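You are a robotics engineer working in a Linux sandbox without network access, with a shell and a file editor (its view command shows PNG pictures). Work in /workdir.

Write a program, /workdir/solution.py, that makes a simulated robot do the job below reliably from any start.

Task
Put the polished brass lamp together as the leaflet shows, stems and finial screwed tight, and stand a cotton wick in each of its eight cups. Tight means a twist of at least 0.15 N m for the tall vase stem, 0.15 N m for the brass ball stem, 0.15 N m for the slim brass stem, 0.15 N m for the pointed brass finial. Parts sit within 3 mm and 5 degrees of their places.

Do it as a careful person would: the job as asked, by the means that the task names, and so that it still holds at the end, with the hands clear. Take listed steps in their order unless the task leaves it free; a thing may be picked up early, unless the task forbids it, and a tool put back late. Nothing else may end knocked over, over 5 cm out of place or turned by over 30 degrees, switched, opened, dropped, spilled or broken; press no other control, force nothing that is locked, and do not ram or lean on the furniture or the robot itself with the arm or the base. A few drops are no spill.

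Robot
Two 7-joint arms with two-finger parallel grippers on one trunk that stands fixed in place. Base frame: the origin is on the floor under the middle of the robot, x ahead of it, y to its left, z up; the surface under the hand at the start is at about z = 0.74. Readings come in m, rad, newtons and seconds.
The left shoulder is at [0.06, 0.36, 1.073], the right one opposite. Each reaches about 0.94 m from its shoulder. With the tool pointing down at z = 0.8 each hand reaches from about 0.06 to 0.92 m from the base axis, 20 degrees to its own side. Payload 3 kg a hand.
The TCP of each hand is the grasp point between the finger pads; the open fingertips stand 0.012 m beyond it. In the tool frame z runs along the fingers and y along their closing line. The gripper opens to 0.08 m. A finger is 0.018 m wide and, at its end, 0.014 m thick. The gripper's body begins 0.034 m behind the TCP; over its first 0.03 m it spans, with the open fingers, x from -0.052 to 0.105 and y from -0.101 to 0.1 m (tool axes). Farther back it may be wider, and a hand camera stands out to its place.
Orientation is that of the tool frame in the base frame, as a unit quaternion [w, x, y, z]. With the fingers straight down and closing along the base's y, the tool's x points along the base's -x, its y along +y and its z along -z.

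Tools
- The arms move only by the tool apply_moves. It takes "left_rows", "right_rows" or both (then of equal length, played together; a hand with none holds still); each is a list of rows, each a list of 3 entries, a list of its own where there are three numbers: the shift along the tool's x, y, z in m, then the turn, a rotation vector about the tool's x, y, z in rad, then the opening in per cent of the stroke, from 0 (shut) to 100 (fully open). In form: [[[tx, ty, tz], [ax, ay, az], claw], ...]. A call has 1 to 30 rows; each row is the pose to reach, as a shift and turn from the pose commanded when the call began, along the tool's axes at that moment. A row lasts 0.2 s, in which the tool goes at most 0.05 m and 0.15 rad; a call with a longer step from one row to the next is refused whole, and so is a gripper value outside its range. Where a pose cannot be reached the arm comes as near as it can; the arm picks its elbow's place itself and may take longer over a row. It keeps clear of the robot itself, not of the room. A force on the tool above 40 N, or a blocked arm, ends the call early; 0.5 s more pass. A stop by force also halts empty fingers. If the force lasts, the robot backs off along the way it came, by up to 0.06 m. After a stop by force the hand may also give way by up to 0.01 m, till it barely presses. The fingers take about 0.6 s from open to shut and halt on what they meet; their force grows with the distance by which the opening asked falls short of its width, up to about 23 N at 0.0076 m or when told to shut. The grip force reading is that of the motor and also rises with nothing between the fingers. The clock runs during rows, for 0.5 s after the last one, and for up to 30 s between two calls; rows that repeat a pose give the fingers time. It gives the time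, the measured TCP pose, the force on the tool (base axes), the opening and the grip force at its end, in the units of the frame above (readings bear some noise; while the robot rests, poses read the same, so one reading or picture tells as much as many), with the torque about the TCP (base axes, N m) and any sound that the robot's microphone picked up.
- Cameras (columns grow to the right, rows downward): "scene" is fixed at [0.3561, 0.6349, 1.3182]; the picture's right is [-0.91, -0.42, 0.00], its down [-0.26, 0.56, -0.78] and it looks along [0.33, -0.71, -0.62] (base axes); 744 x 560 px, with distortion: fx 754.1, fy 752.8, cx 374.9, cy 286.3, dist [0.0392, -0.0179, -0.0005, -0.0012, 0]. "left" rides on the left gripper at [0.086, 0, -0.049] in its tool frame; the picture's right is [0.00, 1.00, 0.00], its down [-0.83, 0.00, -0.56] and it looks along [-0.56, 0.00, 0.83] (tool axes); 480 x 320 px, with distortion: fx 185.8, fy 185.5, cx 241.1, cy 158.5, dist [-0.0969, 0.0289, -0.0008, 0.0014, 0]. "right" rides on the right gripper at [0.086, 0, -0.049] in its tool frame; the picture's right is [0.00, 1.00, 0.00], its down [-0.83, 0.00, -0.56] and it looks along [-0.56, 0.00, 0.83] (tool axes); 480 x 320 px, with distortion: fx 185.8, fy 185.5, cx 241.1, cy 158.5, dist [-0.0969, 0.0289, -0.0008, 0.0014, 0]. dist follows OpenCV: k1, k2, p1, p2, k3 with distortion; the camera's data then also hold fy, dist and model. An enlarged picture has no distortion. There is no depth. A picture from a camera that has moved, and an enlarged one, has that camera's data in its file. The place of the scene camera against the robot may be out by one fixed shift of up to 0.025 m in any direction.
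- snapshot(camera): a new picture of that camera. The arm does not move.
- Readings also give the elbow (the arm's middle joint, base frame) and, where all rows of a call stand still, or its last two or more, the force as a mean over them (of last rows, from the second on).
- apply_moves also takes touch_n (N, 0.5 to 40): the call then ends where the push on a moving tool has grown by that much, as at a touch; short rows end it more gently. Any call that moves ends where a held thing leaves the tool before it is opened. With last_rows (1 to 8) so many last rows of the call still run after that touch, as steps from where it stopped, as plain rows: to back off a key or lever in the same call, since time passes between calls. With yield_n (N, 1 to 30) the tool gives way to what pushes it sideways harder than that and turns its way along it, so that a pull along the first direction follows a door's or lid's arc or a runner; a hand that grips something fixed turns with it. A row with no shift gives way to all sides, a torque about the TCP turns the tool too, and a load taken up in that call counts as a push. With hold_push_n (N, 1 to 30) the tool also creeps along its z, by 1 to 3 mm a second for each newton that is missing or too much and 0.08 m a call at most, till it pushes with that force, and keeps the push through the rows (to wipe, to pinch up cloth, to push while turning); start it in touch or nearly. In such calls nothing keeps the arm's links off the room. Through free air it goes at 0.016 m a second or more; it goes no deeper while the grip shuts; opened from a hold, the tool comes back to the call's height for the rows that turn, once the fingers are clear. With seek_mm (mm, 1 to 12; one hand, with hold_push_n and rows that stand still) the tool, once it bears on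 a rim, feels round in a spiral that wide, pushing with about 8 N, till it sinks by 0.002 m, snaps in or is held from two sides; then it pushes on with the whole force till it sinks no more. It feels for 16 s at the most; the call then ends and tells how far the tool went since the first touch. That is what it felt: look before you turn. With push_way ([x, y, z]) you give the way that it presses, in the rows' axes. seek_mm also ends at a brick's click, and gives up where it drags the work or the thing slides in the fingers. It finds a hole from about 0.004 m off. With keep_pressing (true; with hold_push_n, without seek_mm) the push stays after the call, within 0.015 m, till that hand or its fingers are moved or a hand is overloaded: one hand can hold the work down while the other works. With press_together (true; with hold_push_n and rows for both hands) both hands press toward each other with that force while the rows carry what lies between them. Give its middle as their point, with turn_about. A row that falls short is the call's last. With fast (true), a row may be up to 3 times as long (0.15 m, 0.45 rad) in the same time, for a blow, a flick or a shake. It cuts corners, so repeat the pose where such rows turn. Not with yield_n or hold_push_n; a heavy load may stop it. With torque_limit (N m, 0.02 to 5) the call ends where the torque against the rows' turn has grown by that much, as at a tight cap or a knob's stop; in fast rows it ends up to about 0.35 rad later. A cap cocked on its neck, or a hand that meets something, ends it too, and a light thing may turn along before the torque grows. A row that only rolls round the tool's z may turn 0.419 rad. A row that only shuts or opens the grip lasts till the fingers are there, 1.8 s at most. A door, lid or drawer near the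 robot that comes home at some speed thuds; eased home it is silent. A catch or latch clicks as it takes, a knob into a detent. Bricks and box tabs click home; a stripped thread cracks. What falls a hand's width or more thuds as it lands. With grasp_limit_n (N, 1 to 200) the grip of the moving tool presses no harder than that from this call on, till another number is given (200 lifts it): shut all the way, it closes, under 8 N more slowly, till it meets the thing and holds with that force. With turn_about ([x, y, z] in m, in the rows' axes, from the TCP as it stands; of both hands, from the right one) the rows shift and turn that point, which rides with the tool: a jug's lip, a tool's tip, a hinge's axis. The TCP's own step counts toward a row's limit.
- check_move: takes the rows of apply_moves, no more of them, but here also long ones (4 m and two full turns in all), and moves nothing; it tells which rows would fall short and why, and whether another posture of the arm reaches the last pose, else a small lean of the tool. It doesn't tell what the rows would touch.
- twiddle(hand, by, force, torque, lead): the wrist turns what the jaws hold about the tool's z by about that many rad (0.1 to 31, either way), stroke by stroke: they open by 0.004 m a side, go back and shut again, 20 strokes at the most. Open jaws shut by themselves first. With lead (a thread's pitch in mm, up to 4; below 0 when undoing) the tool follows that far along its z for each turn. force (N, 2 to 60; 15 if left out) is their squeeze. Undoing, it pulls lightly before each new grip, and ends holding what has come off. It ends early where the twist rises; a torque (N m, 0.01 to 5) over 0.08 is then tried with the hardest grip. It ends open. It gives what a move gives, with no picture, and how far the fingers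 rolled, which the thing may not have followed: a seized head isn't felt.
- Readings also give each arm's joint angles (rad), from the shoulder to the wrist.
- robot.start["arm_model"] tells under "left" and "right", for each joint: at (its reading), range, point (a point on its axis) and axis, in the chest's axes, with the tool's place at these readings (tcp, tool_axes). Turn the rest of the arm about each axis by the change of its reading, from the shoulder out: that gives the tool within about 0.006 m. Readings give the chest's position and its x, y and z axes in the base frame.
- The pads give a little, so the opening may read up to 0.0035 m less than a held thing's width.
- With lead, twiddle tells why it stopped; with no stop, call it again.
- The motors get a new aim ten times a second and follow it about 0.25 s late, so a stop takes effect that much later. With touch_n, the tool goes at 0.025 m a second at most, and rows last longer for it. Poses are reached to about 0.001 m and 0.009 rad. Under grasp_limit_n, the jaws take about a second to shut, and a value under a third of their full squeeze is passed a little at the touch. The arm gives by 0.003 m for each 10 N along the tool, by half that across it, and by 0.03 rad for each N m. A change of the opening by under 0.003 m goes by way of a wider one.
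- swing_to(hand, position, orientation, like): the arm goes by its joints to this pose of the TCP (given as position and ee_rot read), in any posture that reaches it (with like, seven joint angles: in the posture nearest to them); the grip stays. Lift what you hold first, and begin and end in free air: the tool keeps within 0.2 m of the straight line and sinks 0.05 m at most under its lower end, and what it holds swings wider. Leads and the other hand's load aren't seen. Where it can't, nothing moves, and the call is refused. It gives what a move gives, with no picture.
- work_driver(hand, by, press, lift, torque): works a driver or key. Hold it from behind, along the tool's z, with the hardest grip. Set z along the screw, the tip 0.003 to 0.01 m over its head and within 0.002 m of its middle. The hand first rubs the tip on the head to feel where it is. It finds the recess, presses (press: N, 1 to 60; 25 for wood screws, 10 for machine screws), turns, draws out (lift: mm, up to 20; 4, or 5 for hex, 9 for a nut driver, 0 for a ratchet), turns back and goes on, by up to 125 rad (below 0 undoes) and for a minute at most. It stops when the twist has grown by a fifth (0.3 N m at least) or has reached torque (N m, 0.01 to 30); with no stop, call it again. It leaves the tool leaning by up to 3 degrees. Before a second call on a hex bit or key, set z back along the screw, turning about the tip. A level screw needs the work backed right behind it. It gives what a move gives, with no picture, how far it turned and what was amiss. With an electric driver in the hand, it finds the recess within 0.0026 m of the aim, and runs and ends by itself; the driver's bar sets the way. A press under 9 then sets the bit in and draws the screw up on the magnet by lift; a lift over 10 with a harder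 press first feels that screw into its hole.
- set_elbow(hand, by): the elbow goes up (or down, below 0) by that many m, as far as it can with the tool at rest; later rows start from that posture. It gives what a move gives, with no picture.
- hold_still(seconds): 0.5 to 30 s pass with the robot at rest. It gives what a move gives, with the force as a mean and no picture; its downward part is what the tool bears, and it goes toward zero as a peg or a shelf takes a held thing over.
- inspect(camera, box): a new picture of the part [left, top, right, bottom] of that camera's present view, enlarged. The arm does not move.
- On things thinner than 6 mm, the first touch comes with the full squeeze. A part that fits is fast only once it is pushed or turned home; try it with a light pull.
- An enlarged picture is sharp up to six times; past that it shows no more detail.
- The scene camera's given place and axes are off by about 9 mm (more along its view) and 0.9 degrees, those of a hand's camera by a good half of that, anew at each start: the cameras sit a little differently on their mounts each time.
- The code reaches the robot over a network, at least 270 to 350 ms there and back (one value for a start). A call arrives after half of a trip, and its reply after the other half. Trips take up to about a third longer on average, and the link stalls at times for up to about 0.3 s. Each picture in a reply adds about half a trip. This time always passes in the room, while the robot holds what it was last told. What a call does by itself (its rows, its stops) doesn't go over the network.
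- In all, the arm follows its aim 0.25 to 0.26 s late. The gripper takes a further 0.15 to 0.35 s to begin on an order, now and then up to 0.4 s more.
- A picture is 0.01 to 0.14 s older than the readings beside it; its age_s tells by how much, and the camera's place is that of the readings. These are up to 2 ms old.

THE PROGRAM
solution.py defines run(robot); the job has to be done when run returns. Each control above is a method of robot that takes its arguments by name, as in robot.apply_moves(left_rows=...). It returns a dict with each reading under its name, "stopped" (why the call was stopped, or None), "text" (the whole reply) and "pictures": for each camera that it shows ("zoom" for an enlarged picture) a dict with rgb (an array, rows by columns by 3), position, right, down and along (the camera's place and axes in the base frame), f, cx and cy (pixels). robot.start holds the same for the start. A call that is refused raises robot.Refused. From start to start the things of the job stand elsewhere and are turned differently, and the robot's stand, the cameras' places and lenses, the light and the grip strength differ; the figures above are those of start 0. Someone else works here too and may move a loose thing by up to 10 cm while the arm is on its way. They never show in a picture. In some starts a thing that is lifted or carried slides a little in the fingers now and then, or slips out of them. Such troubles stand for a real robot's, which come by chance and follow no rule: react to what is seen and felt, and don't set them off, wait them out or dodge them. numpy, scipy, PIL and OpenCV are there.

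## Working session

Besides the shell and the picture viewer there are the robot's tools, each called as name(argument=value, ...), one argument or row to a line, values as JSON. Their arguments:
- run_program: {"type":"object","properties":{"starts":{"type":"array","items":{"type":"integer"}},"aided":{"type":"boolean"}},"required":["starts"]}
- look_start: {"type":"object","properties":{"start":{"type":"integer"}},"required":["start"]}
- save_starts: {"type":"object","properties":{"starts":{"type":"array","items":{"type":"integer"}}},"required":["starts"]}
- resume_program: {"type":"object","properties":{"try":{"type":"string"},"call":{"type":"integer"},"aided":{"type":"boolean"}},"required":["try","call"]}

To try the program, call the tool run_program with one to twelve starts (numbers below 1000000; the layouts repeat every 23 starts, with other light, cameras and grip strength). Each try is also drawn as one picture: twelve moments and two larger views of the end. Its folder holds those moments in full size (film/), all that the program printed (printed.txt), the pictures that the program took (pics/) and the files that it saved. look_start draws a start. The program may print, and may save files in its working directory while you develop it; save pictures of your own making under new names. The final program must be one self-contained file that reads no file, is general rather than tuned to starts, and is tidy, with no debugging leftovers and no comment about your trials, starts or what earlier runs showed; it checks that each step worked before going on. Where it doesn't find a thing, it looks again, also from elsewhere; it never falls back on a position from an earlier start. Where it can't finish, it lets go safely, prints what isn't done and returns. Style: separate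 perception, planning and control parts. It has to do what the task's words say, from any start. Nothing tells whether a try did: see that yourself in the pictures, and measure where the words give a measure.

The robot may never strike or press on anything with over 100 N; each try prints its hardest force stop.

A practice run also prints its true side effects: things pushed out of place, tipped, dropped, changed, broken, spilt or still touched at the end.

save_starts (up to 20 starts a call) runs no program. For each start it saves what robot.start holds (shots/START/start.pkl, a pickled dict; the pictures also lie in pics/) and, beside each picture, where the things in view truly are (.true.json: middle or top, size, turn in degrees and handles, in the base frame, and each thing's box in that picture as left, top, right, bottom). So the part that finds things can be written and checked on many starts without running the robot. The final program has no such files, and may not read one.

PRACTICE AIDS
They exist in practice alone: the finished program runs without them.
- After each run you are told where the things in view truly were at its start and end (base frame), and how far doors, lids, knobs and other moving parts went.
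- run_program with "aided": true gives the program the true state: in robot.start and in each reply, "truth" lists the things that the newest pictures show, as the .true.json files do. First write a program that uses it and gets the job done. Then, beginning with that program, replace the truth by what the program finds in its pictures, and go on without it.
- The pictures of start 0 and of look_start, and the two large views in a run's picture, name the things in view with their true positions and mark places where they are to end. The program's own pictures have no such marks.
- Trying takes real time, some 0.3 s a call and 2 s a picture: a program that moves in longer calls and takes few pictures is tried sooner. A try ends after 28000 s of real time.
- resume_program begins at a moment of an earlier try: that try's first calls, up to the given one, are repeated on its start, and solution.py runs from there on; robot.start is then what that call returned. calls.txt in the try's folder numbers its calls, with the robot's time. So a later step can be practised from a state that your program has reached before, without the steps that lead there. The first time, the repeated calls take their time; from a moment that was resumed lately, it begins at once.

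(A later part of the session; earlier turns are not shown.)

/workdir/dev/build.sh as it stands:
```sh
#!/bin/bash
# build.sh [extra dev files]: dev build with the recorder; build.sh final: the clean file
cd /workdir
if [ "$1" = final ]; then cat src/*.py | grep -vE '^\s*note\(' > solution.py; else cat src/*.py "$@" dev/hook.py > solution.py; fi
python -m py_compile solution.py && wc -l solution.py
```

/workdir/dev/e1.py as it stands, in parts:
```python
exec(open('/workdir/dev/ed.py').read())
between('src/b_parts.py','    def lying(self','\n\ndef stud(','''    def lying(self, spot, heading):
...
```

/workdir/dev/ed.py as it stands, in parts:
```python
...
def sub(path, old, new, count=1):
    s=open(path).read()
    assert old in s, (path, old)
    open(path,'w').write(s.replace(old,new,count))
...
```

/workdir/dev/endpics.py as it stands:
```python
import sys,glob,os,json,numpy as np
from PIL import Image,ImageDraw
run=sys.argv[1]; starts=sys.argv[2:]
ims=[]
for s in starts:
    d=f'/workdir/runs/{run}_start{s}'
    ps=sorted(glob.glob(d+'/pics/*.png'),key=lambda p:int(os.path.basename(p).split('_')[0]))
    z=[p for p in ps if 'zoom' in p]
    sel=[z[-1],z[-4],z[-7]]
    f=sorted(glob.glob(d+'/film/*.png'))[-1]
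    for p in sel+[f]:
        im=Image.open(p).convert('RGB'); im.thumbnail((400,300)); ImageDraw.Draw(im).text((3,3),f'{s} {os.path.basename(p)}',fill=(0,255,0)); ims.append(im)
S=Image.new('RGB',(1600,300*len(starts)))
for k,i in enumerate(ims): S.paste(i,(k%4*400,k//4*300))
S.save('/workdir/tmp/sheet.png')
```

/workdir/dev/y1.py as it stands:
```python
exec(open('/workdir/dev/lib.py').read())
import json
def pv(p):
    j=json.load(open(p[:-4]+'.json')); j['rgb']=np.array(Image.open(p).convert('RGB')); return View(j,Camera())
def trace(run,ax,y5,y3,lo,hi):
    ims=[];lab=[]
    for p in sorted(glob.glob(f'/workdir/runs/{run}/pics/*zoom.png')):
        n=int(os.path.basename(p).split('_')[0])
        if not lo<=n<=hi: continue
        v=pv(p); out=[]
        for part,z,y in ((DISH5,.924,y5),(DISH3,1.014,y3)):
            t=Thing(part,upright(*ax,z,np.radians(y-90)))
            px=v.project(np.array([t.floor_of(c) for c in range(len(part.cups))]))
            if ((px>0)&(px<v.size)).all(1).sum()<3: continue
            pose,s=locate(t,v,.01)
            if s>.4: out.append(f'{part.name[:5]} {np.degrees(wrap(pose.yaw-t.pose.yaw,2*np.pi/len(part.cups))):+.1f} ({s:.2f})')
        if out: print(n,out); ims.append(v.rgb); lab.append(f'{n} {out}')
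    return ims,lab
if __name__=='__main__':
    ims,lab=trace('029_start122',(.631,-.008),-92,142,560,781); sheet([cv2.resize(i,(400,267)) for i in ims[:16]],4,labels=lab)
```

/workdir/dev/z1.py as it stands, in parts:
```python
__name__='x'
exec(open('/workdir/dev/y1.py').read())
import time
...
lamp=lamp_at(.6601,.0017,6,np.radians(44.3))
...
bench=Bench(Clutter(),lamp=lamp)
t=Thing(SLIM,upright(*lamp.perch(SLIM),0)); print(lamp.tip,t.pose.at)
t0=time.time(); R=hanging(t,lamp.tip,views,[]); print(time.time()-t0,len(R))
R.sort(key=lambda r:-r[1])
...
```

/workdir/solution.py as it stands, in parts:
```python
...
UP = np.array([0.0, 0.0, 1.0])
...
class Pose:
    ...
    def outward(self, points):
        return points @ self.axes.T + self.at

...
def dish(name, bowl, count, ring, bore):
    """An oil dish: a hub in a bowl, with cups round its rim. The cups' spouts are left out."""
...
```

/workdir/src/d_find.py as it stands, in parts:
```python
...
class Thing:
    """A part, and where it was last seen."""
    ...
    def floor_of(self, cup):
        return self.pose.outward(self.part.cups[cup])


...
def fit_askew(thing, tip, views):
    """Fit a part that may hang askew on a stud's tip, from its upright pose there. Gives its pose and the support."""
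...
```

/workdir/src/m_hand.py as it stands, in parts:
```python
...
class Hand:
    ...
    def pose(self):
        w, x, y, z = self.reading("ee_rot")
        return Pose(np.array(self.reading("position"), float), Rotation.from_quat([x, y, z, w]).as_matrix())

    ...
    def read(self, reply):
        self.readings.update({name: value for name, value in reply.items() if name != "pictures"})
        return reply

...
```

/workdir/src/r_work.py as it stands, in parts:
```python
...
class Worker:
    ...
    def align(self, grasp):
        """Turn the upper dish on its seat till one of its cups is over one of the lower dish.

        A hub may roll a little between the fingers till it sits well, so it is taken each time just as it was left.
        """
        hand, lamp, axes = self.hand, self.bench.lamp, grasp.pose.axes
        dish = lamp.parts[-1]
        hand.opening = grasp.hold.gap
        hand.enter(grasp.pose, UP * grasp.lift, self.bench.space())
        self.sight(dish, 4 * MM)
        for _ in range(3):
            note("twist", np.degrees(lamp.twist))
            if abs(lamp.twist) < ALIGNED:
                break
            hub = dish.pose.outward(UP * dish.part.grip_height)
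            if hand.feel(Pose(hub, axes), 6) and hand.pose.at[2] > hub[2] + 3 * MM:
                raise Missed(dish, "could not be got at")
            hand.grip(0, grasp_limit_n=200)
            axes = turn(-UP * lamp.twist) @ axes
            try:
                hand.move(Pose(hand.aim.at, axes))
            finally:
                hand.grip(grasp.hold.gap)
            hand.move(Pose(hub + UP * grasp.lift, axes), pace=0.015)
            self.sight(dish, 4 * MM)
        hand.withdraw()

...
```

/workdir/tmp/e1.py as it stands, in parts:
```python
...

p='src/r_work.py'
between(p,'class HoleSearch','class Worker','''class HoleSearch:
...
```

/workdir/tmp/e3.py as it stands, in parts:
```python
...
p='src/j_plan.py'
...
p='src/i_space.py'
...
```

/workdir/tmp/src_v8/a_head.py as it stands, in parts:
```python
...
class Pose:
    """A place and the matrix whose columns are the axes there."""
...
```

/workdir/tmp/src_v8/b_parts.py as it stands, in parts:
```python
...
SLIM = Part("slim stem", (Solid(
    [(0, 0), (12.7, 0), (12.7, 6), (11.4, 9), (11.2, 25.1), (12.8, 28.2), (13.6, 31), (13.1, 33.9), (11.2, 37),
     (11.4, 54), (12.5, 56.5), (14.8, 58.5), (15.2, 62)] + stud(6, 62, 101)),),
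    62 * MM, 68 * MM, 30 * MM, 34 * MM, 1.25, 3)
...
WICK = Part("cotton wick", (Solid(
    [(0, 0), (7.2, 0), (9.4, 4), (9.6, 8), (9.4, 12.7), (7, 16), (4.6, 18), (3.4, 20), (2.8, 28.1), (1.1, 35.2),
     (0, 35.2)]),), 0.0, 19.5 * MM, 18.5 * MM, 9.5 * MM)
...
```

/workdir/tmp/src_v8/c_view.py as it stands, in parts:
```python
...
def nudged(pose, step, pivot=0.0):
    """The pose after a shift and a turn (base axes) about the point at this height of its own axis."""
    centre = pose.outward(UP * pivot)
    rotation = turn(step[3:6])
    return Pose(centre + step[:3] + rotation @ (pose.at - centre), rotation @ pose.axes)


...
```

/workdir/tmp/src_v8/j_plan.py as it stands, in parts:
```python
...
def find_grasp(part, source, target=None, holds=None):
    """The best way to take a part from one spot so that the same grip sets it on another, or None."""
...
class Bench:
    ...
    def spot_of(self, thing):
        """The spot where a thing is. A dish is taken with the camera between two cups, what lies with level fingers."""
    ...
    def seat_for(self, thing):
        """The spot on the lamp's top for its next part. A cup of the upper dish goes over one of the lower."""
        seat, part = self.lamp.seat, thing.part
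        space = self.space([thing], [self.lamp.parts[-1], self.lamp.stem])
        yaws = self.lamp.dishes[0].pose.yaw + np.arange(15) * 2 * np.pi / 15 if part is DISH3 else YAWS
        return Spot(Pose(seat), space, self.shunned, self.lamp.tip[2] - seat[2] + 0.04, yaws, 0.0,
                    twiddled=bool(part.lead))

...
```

```bash
cd /workdir; python - <<'EOF'
s=open('dev/z1.py').read()
s=s[:s.index('t0=time.time()')]+'''
t0=time.time(); p,sup=fit_askew(t,lamp.tip,views); print(time.time()-t0,sup,Thing(SLIM,p).middle,np.degrees(p.tilt))
t2=Thing(SLIM,p); bench.loose=[t2]
d=lamp.parts[-1]
for c in range(5): lamp.wicks[d,c]=Thing(WICK,Pose(d.floor_of(c)))
g=find_grasp(SLIM,bench.spot_of(t2),bench.seat_for(t2)); print(g and (g.arm.side,g.cost,g.pose.at,g.pose.axes))
for way in np.arange(8)*np.pi/4:
    t2.pose=nudged(t.pose,np.array([0,0,.005,np.cos(way),np.sin(way),0])*.52,.007)
    g=find_grasp(SLIM,bench.spot_of(t2),bench.seat_for(t2)); print(t2.pose.axes[:,2],g and (g.arm.side,round(g.cost,2),g.pose.axes[:,0]))
v=pv('/workdir/runs/032_start136/pics/508_zoom.png'); v.camera=cam
print('bare, one view',fit_askew(t,lamp.tip,[v])[1])
'''
open('dev/z3.py','w').write(s)
EOF
python dev/z3.py; python dev/endpics.py 032 124 128 129 131 132 134
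```

```text
[0.6601 0.0017 0.924 ] 44.265867467595676 0.7230661753061656
[0.6601 0.0017 0.924 ] 44.29600102630558 0.7466896458675987
[0.6601 0.0017 0.963 ] [0.6601 0.0017 0.9558]
12.62785530090332 0.820790417989095 [0.6412 0.0158 1.0024] 30.265300922958794
None
[ 0.     -0.4969  0.8678] None
[ 0.3513 -0.3513  0.8678] None
[ 0.4969 -0.      0.8678] None
[0.3513 0.3513 0.8678] None
[0.     0.4969 0.8678] None
[-0.3513  0.3513  0.8678] None
[-0.4969  0.      0.8678] None
[-0.3513 -0.3513  0.8678] None
bare, one view 0.4703061200570369
```

View /workdir/tmp/sheet.png

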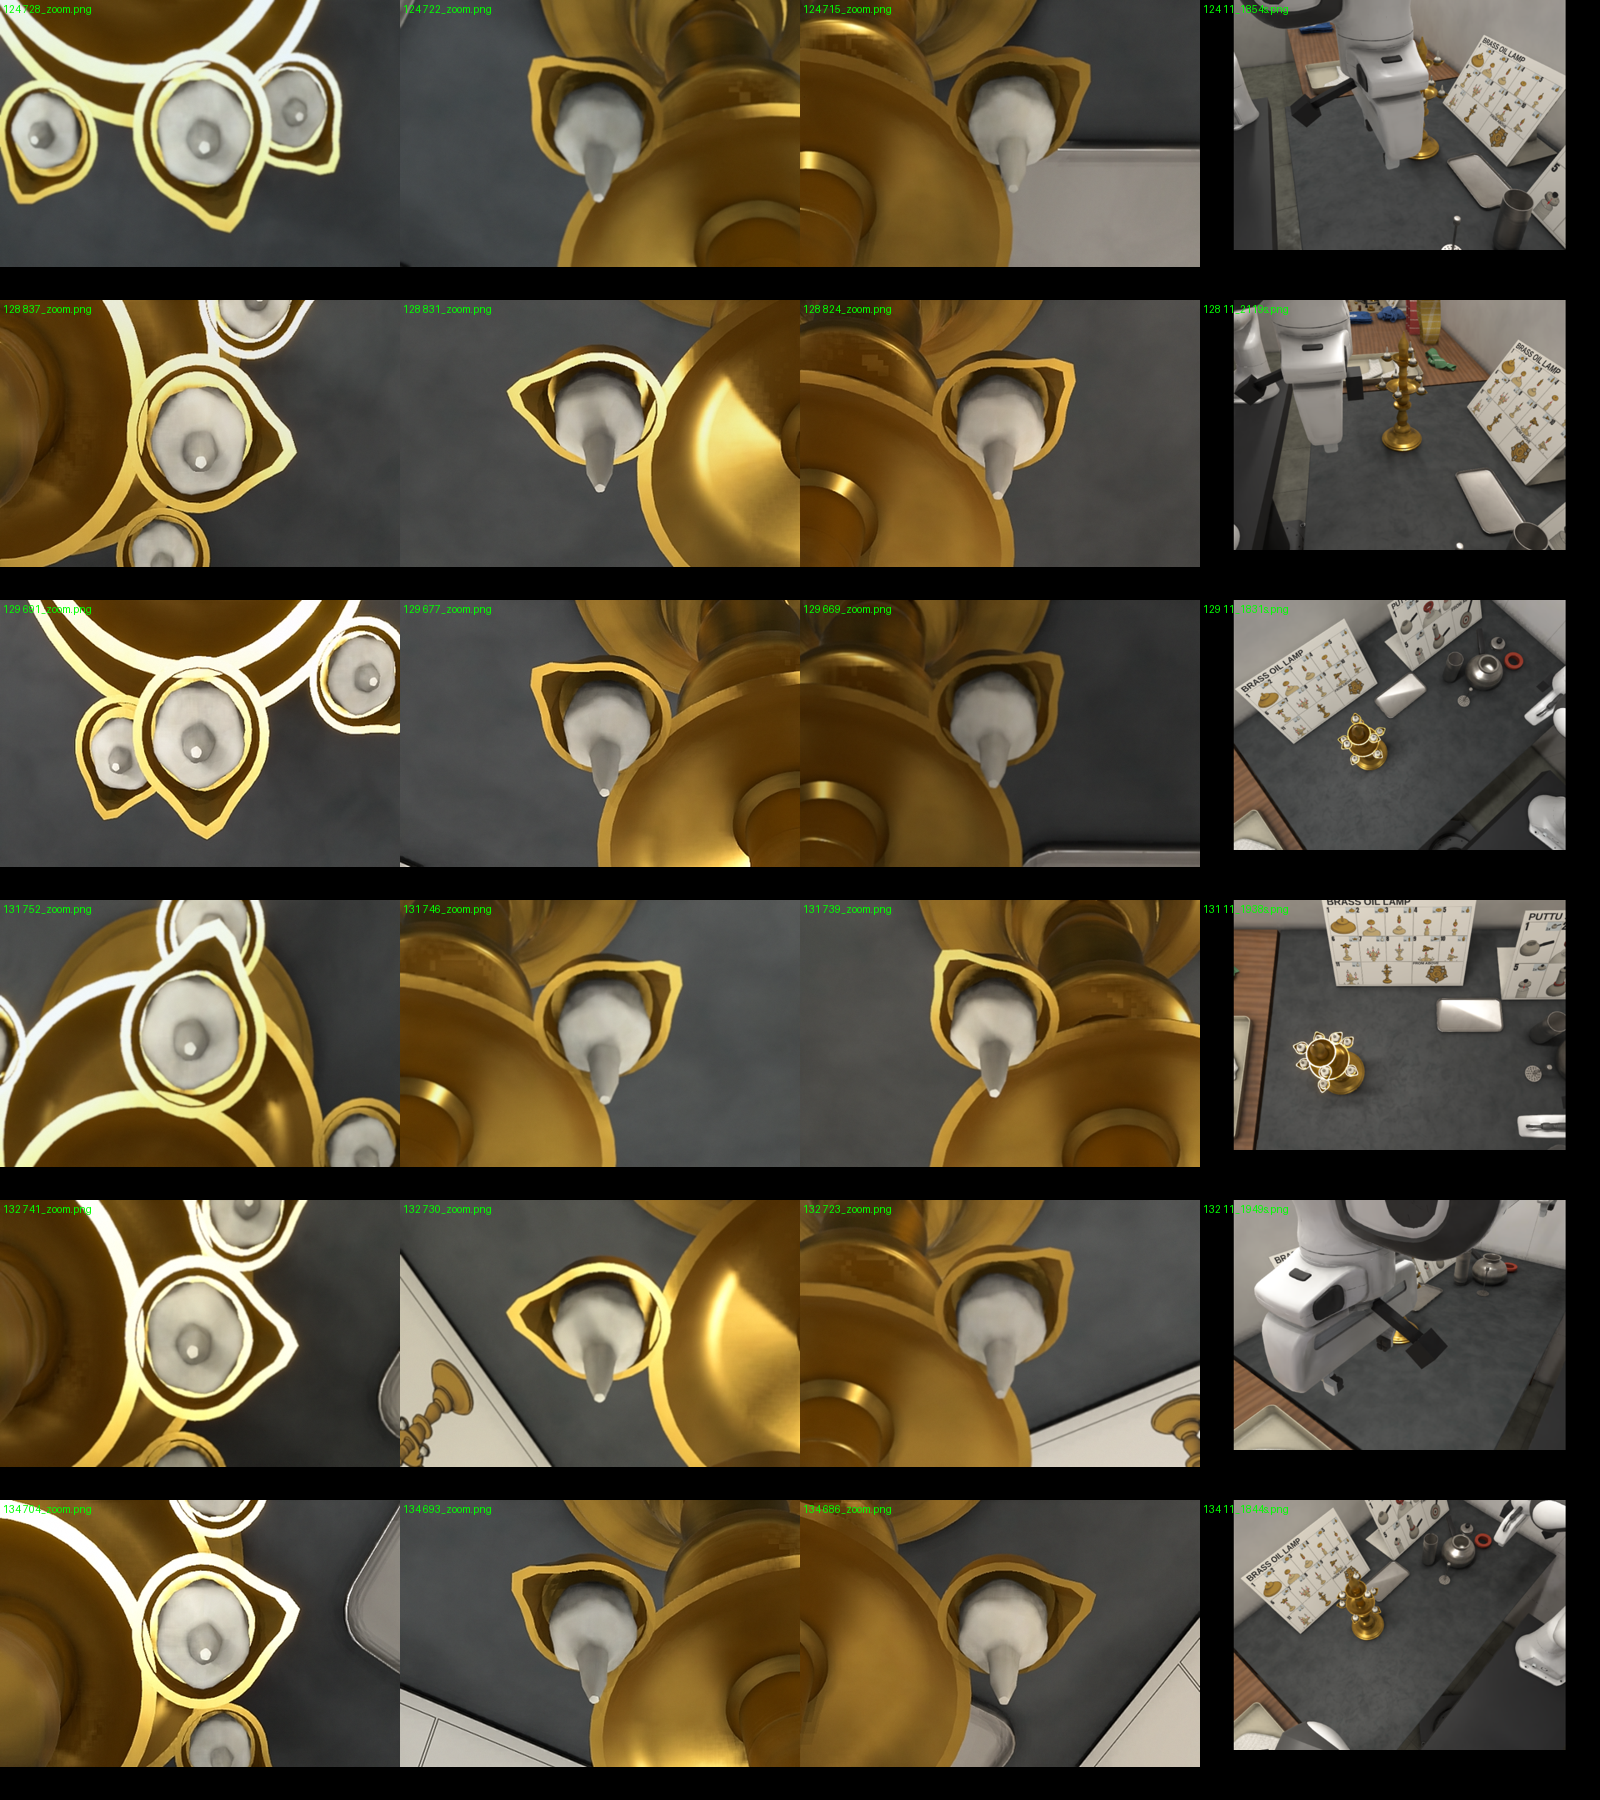

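```bash
cd /workdir; sed -i "s|^t0=time.time(); p,sup=fit_askew.*|p=Pose(np.array([0.6614,0.0003,0.9587]),turn(np.array([-.3074,-.4001,0])/.5045*.529)); bench.clutter=pickle.load(open('/workdir/tmp/b6.pkl','rb')).clutter|; /bare, one view/d; s/^__name__='x'//; s|exec(open('/workdir/dev/y1.py').read())|exec(open('/workdir/dev/y1.py').read().split('if __name__')[0])|" dev/z3.py; python dev/z3.py; sed -n 1,110p src/i_space.py
```

```text
[0.6601 0.0017 0.924 ] 44.265867467595676 0.7230661753061656
[0.6601 0.0017 0.924 ] 44.29600102630558 0.7466896458675987
[0.6601 0.0017 0.963 ] [0.6601 0.0017 0.9558]
('left', np.float64(0.43084364326014635), array([0.6342, 0.0212, 1.0174]), array([[-0.6846,  0.6093,  0.4002],
       [ 0.526 ,  0.793 , -0.3075],
       [-0.5047,  0.    , -0.8633]]))
[ 0.     -0.4969  0.8678] ('right', np.float64(0.51), array([-0.    , -0.8678, -0.4969]))
[ 0.3513 -0.3513  0.8678] ('right', np.float64(1.09), array([-0.6136,  0.6136,  0.4969]))
[ 0.4969 -0.      0.8678] None
[0.3513 0.3513 0.8678] ('left', np.float64(1.07), array([-0.6136, -0.6136,  0.4969]))
[0.     0.4969 0.8678] ('left', np.float64(0.51), array([ 0.    ,  0.8678, -0.4969]))
[-0.3513  0.3513  0.8678] ('left', np.float64(0.44), array([-0.6136,  0.6136, -0.4969]))
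[-0.4969  0.      0.8678] ('left', np.float64(0.47), array([-0.8678,  0.    , -0.4969]))
[-0.3513 -0.3513  0.8678] ('right', np.float64(0.44), array([-0.6136, -0.6136, -0.4969]))


FAR = 0.13


class NoWay(Trouble):
    """There is no free way to a pose."""


@cache
def envelope(part):
    """Distances from all that a part sweeps when it is spun, by height and radius, a millimetre to a cell."""
    free = np.ones((int((part.height + 2 * FAR) / MM), int((part.radius + FAR) / MM)), np.uint8)
    for solid in part.solids:
        offset = np.hypot(*solid.at[:2])
        outline = np.r_[solid.outline, solid.outline * (-1, 1)] + (offset, solid.at[2] + FAR)
        if offset:
            outline = cv2.convexHull(np.r_[outline, outline + (SPOUT, 0)].astype(np.float32))[:, 0]
        cv2.fillPoly(free, [np.round(outline / MM).astype(np.int32)], 0)
    return (ndimage.distance_transform_edt(free) - ndimage.distance_transform_edt(1 - free)).astype(np.float32) * MM


def distance_from(things, points):
    """How far each point is from the nearest of these things, up to FAR."""
    nearest = np.full(points.shape[:-1], FAR)
    for thing in things:
        table = envelope(thing.part)
        near = ((points - thing.middle) ** 2).sum(-1) < (np.hypot(thing.part.radius, thing.part.height / 2) + FAR) ** 2
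        if near.any():
            local = thing.pose.inward(points[near])
            rows = np.clip((local[:, 2] + FAR) / MM + 0.5, 0, len(table) - 1).astype(int)
            columns = np.minimum(np.hypot(local[:, 0], local[:, 1]) / MM + 0.5, table.shape[1] - 1).astype(int)
            nearest[near] = np.minimum(nearest[near], table[rows, columns])
    return nearest


class Clutter:
    """All that stands on the table and is no part of the lamp: leaflets, and a map of heights for the rest."""

    TALLEST = 0.29

    def __init__(self, heights=None, rough=None, boards=()):
        self.heights = np.full(area_grid(CELL, 0).shape[:2], self.TALLEST) if heights is None else heights
        self.boards = boards
        self.open_table = ndimage.distance_transform_edt(self.heights == 0 if rough is None else ~rough) * CELL
        levels = np.arange(0, self.heights.max() + FAR, CELL)
        free = (levels > self.heights[..., None]) | (self.heights[..., None] == 0)
        self.field = ((ndimage.distance_transform_edt(free) - 0.5) * CELL).astype(np.float32)

    @classmethod
    def mapped(cls, points, brightness, things):
        """Make the map from points on edges, and from the table's brightness, which gives away flat things."""
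        grid = area_grid(CELL, TABLE_Z)
        keep, bright = points[:, 2] > TABLE_Z + 4 * MM, brightness > 0.25
        for thing in things:
            keep &= ((apart(points, thing.pose.at) > thing.part.radius + 0.017)
                     | (points[:, 2] > TABLE_Z + thing.part.height + 0.022))
            if thing.part is not WICK:
                bright &= apart(grid, thing.pose.at) > thing.part.radius + 0.01
        boards = find_boards(points[keep])
        for board in boards:
            keep &= ~board.holds(points)
        points = points[keep]
        points = points[cKDTree(points).query_ball_point(points, 0.012, return_length=True) >= 18]
        heights = np.zeros(grid.shape[:2])
        cells = np.minimum(np.round((points[:, :2] - AREA[0]) / CELL), np.array(heights.shape) - 1).astype(int)
        np.maximum.at(heights, tuple(cells.T), points[:, 2] - TABLE_Z)
        rough = (heights > 0) | ndimage.binary_opening(bright, np.ones((7, 7)))
        rough = ndimage.binary_fill_holes(ndimage.binary_closing(rough, iterations=3) | rough)
        for board in boards:
            rough |= board.distance(grid) < CELL / 2
        heights = ndimage.grey_closing(heights, size=(3, 3))
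        return cls(heights * (heights > 0.016), rough, boards)

    def distance(self, points):
        cells = (points - (*AREA[0], TABLE_Z)) / CELL
        inside = np.clip(cells, 0, np.array(self.field.shape) - 1)
        within = ndimage.map_coordinates(self.field, inside.reshape(-1, 3).T, order=1).reshape(points.shape[:-1])
        return np.min([within + np.linalg.norm(cells - inside, axis=-1) * CELL]
                      + [board.distance(points) for board in self.boards], axis=0)

    def bare_within(self, points):
        """How far from these points the table is bare."""
        cells = (points[..., :2] - AREA[0]) / CELL
        return ndimage.map_coordinates(self.open_table, cells.reshape(-1, 2).T, order=1).reshape(points.shape[:-1])

    def ground(self, point):
        """Where a thing stands at this point. What covers the table there is taken to be a tray."""
        return on_table(point) + UP * 4 * MM * (self.bare_within(point) < MM)


@dataclass
class Space:
    """What a hand has to keep clear of.

    Snug things are those that the fingers work on: they may come close. The give is how much of its usual room the
    hand may do without beside the clutter.
    """

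    clutter: Clutter
    things: list
    snug: tuple = ()
    give: float = 0.0

    def distance(self, points):
        return np.minimum(self.clutter.distance(points) + self.give, distance_from(self.things, points))

    def room(self, arm, poses, opening, load=None):
        """The room to spare round the arm at each of these tool poses. Below 0 won't do."""
        at, axes = stacked(poses)
```

```bash
cd /workdir; python - <<'EOF'
exec(open('/workdir/dev/ed.py').read())
sub('src/r_work.py','''            hub = dish.pose.outward(UP * dish.part.grip_height)
''','''            print(f"The {dish.part.name} has to be turned by {-np.degrees(lamp.twist):.1f} degrees.")
            hub = dish.pose.outward(UP * dish.part.grip_height)
''')
EOF
dev/build.sh final; awk 'length>120{print FILENAME": "FNR}' solution.py; grep -nE "note\(|open\(|truth|set_anew" solution.py; python -m pyflakes solution.py 2>/dev/null | head; diff tmp/solution_final_v3.py solution.py; cp solution.py tmp/solution_final_v4.py
```

```text
2943 solution.py
809a810,818
> def fit_askew(thing, tip, views):
>     """Fit a part that may hang askew on a stud's tip, from its upright pose there. Gives its pose and the support."""
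>     pivot = tip[2] - thing.pose.at[2]
>     steps = [np.array([0, 0, 5 * MM, np.cos(way), np.sin(way), 0]) * lean
>              for lean in np.arange(0.07, 0.72, 0.07) for way in np.arange(0, 2 * np.pi, 0.07 / lean)]
>     starts = [Model(thing.part.solids, nudged(thing.pose, step, pivot)) for step in steps]
>     return max((fit(start, views, TUMBLING / 2, 4 * MM, pivot=pivot) for start in starts), key=lambda result: result[1])
> 
> 
1976c1985
<         """Keep the load's pose in step with the hand, as long as it is still there."""
---
>         """Keep the load's pose in step with the hand. If it is gone, open the fingers, lest they seize a stud."""
1981a1991
>             self.grip(self.hold.gap)
2309c2319
<         """See whether the lamp's next part has dropped onto the stud. If it has, it counts as put on."""
---
>         """See whether the lamp's next part has dropped onto the stud. If it stands straight, it counts as put on."""
2314,2317c2324,2327
<         sightings = [locate(thing, hand.zoom_on([thing], 0.01), 3 * MM, bench.hiding(thing))
<                      for hand in self.visit(bench.vantages(thing, 2))]
<         if sightings and all(support > enough(thing.part) and apart(pose.at, lamp.seat) < 4 * MM
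<                              for pose, support in sightings):
---
>         views = [hand.zoom_on([thing], 0.015) for hand in self.visit(bench.vantages(thing, 2))]
>         sightings = [locate(thing, view, 3 * MM, bench.hiding(thing)) for view in views]
>         if views and all(support > enough(thing.part) and apart(pose.at, lamp.seat) < 4 * MM
>                          for pose, support in sightings):
2320,2321c2330,2333
<         thing.pose = before
<         return False
---
>         pose, support = fit_askew(thing, lamp.tip, views) if thing.part.lead and len(views) > 1 else (before, 0.0)
>         askew = support > enough(thing.part) + 0.15
>         thing.pose = pose if askew else before
>         return askew
2338a2351
> ALIGNED = np.radians(1.5)
2548a2562,2588
>     def align(self, grasp):
>         """Turn the upper dish on its seat till one of its cups is over one of the lower dish.
> 
>         A hub may roll a little between the fingers till it sits well, so it is taken each time just as it was left.
>         """
>         hand, lamp, axes = self.hand, self.bench.lamp, grasp.pose.axes
>         dish = lamp.parts[-1]
>         hand.opening = grasp.hold.gap
>         hand.enter(grasp.pose, UP * grasp.lift, self.bench.space())
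>         self.sight(dish, 4 * MM)
>         for _ in range(3):
>             if abs(lamp.twist) < ALIGNED:
>                 break
>             print(f"The {dish.part.name} has to be turned by {-np.degrees(lamp.twist):.1f} degrees.")
>             hub = dish.pose.outward(UP * dish.part.grip_height)
>             if hand.feel(Pose(hub, axes), 6) and hand.pose.at[2] > hub[2] + 3 * MM:
>                 raise Missed(dish, "could not be got at")
>             hand.grip(0, grasp_limit_n=200)
>             axes = turn(-UP * lamp.twist) @ axes
>             try:
>                 hand.move(Pose(hand.aim.at, axes))
>             finally:
>                 hand.grip(grasp.hold.gap)
>             hand.move(Pose(hub + UP * grasp.lift, axes), pace=0.015)
>             self.sight(dish, 4 * MM)
>         hand.withdraw()
> 
2739c2779
<         grasp = None if thing.fallen else find_grasp(part, bench.spot_of(thing), target)
---
>         grasp = find_grasp(part, bench.spot_of(thing), target) if thing.pose.tilt < 0.75 else None
2747,2754c2787,2792
<     def set_anew(self, top):
<         """Have the lamp's top part lifted off and put on again, if a hand can do that."""
<         self.tries[top.part] += 1
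<         bench = self.bench
<         bench.loose.append(bench.lamp.parts.pop())
<         self.vetted.add(top)
<         if find_grasp(top.part, bench.spot_of(top), bench.seat_for(top)) is None:
<             bench.put_on(top, top.pose.yaw)
---
>     def align(self, dish):
>         """Have the upper dish turned to its place while it is still loose, if a hand can do that."""
>         self.tries[dish.part] += 1
>         grasp = find_grasp(dish.part, replace(self.bench.spot_of(dish), lift=0.08), holds=usual_holds(dish.part)[:1])
>         if grasp:
>             self.worker(grasp.arm).align(grasp)
2838,2839c2876,2877
<         elif top.part is DISH3 and abs(lamp.twist) > np.radians(2) and self.tries[DISH3] < 2:
<             self.set_anew(top)
---
>         elif top.part is DISH3 and abs(lamp.twist) > ALIGNED and self.tries[DISH3] < 2:
>             self.align(top)
```

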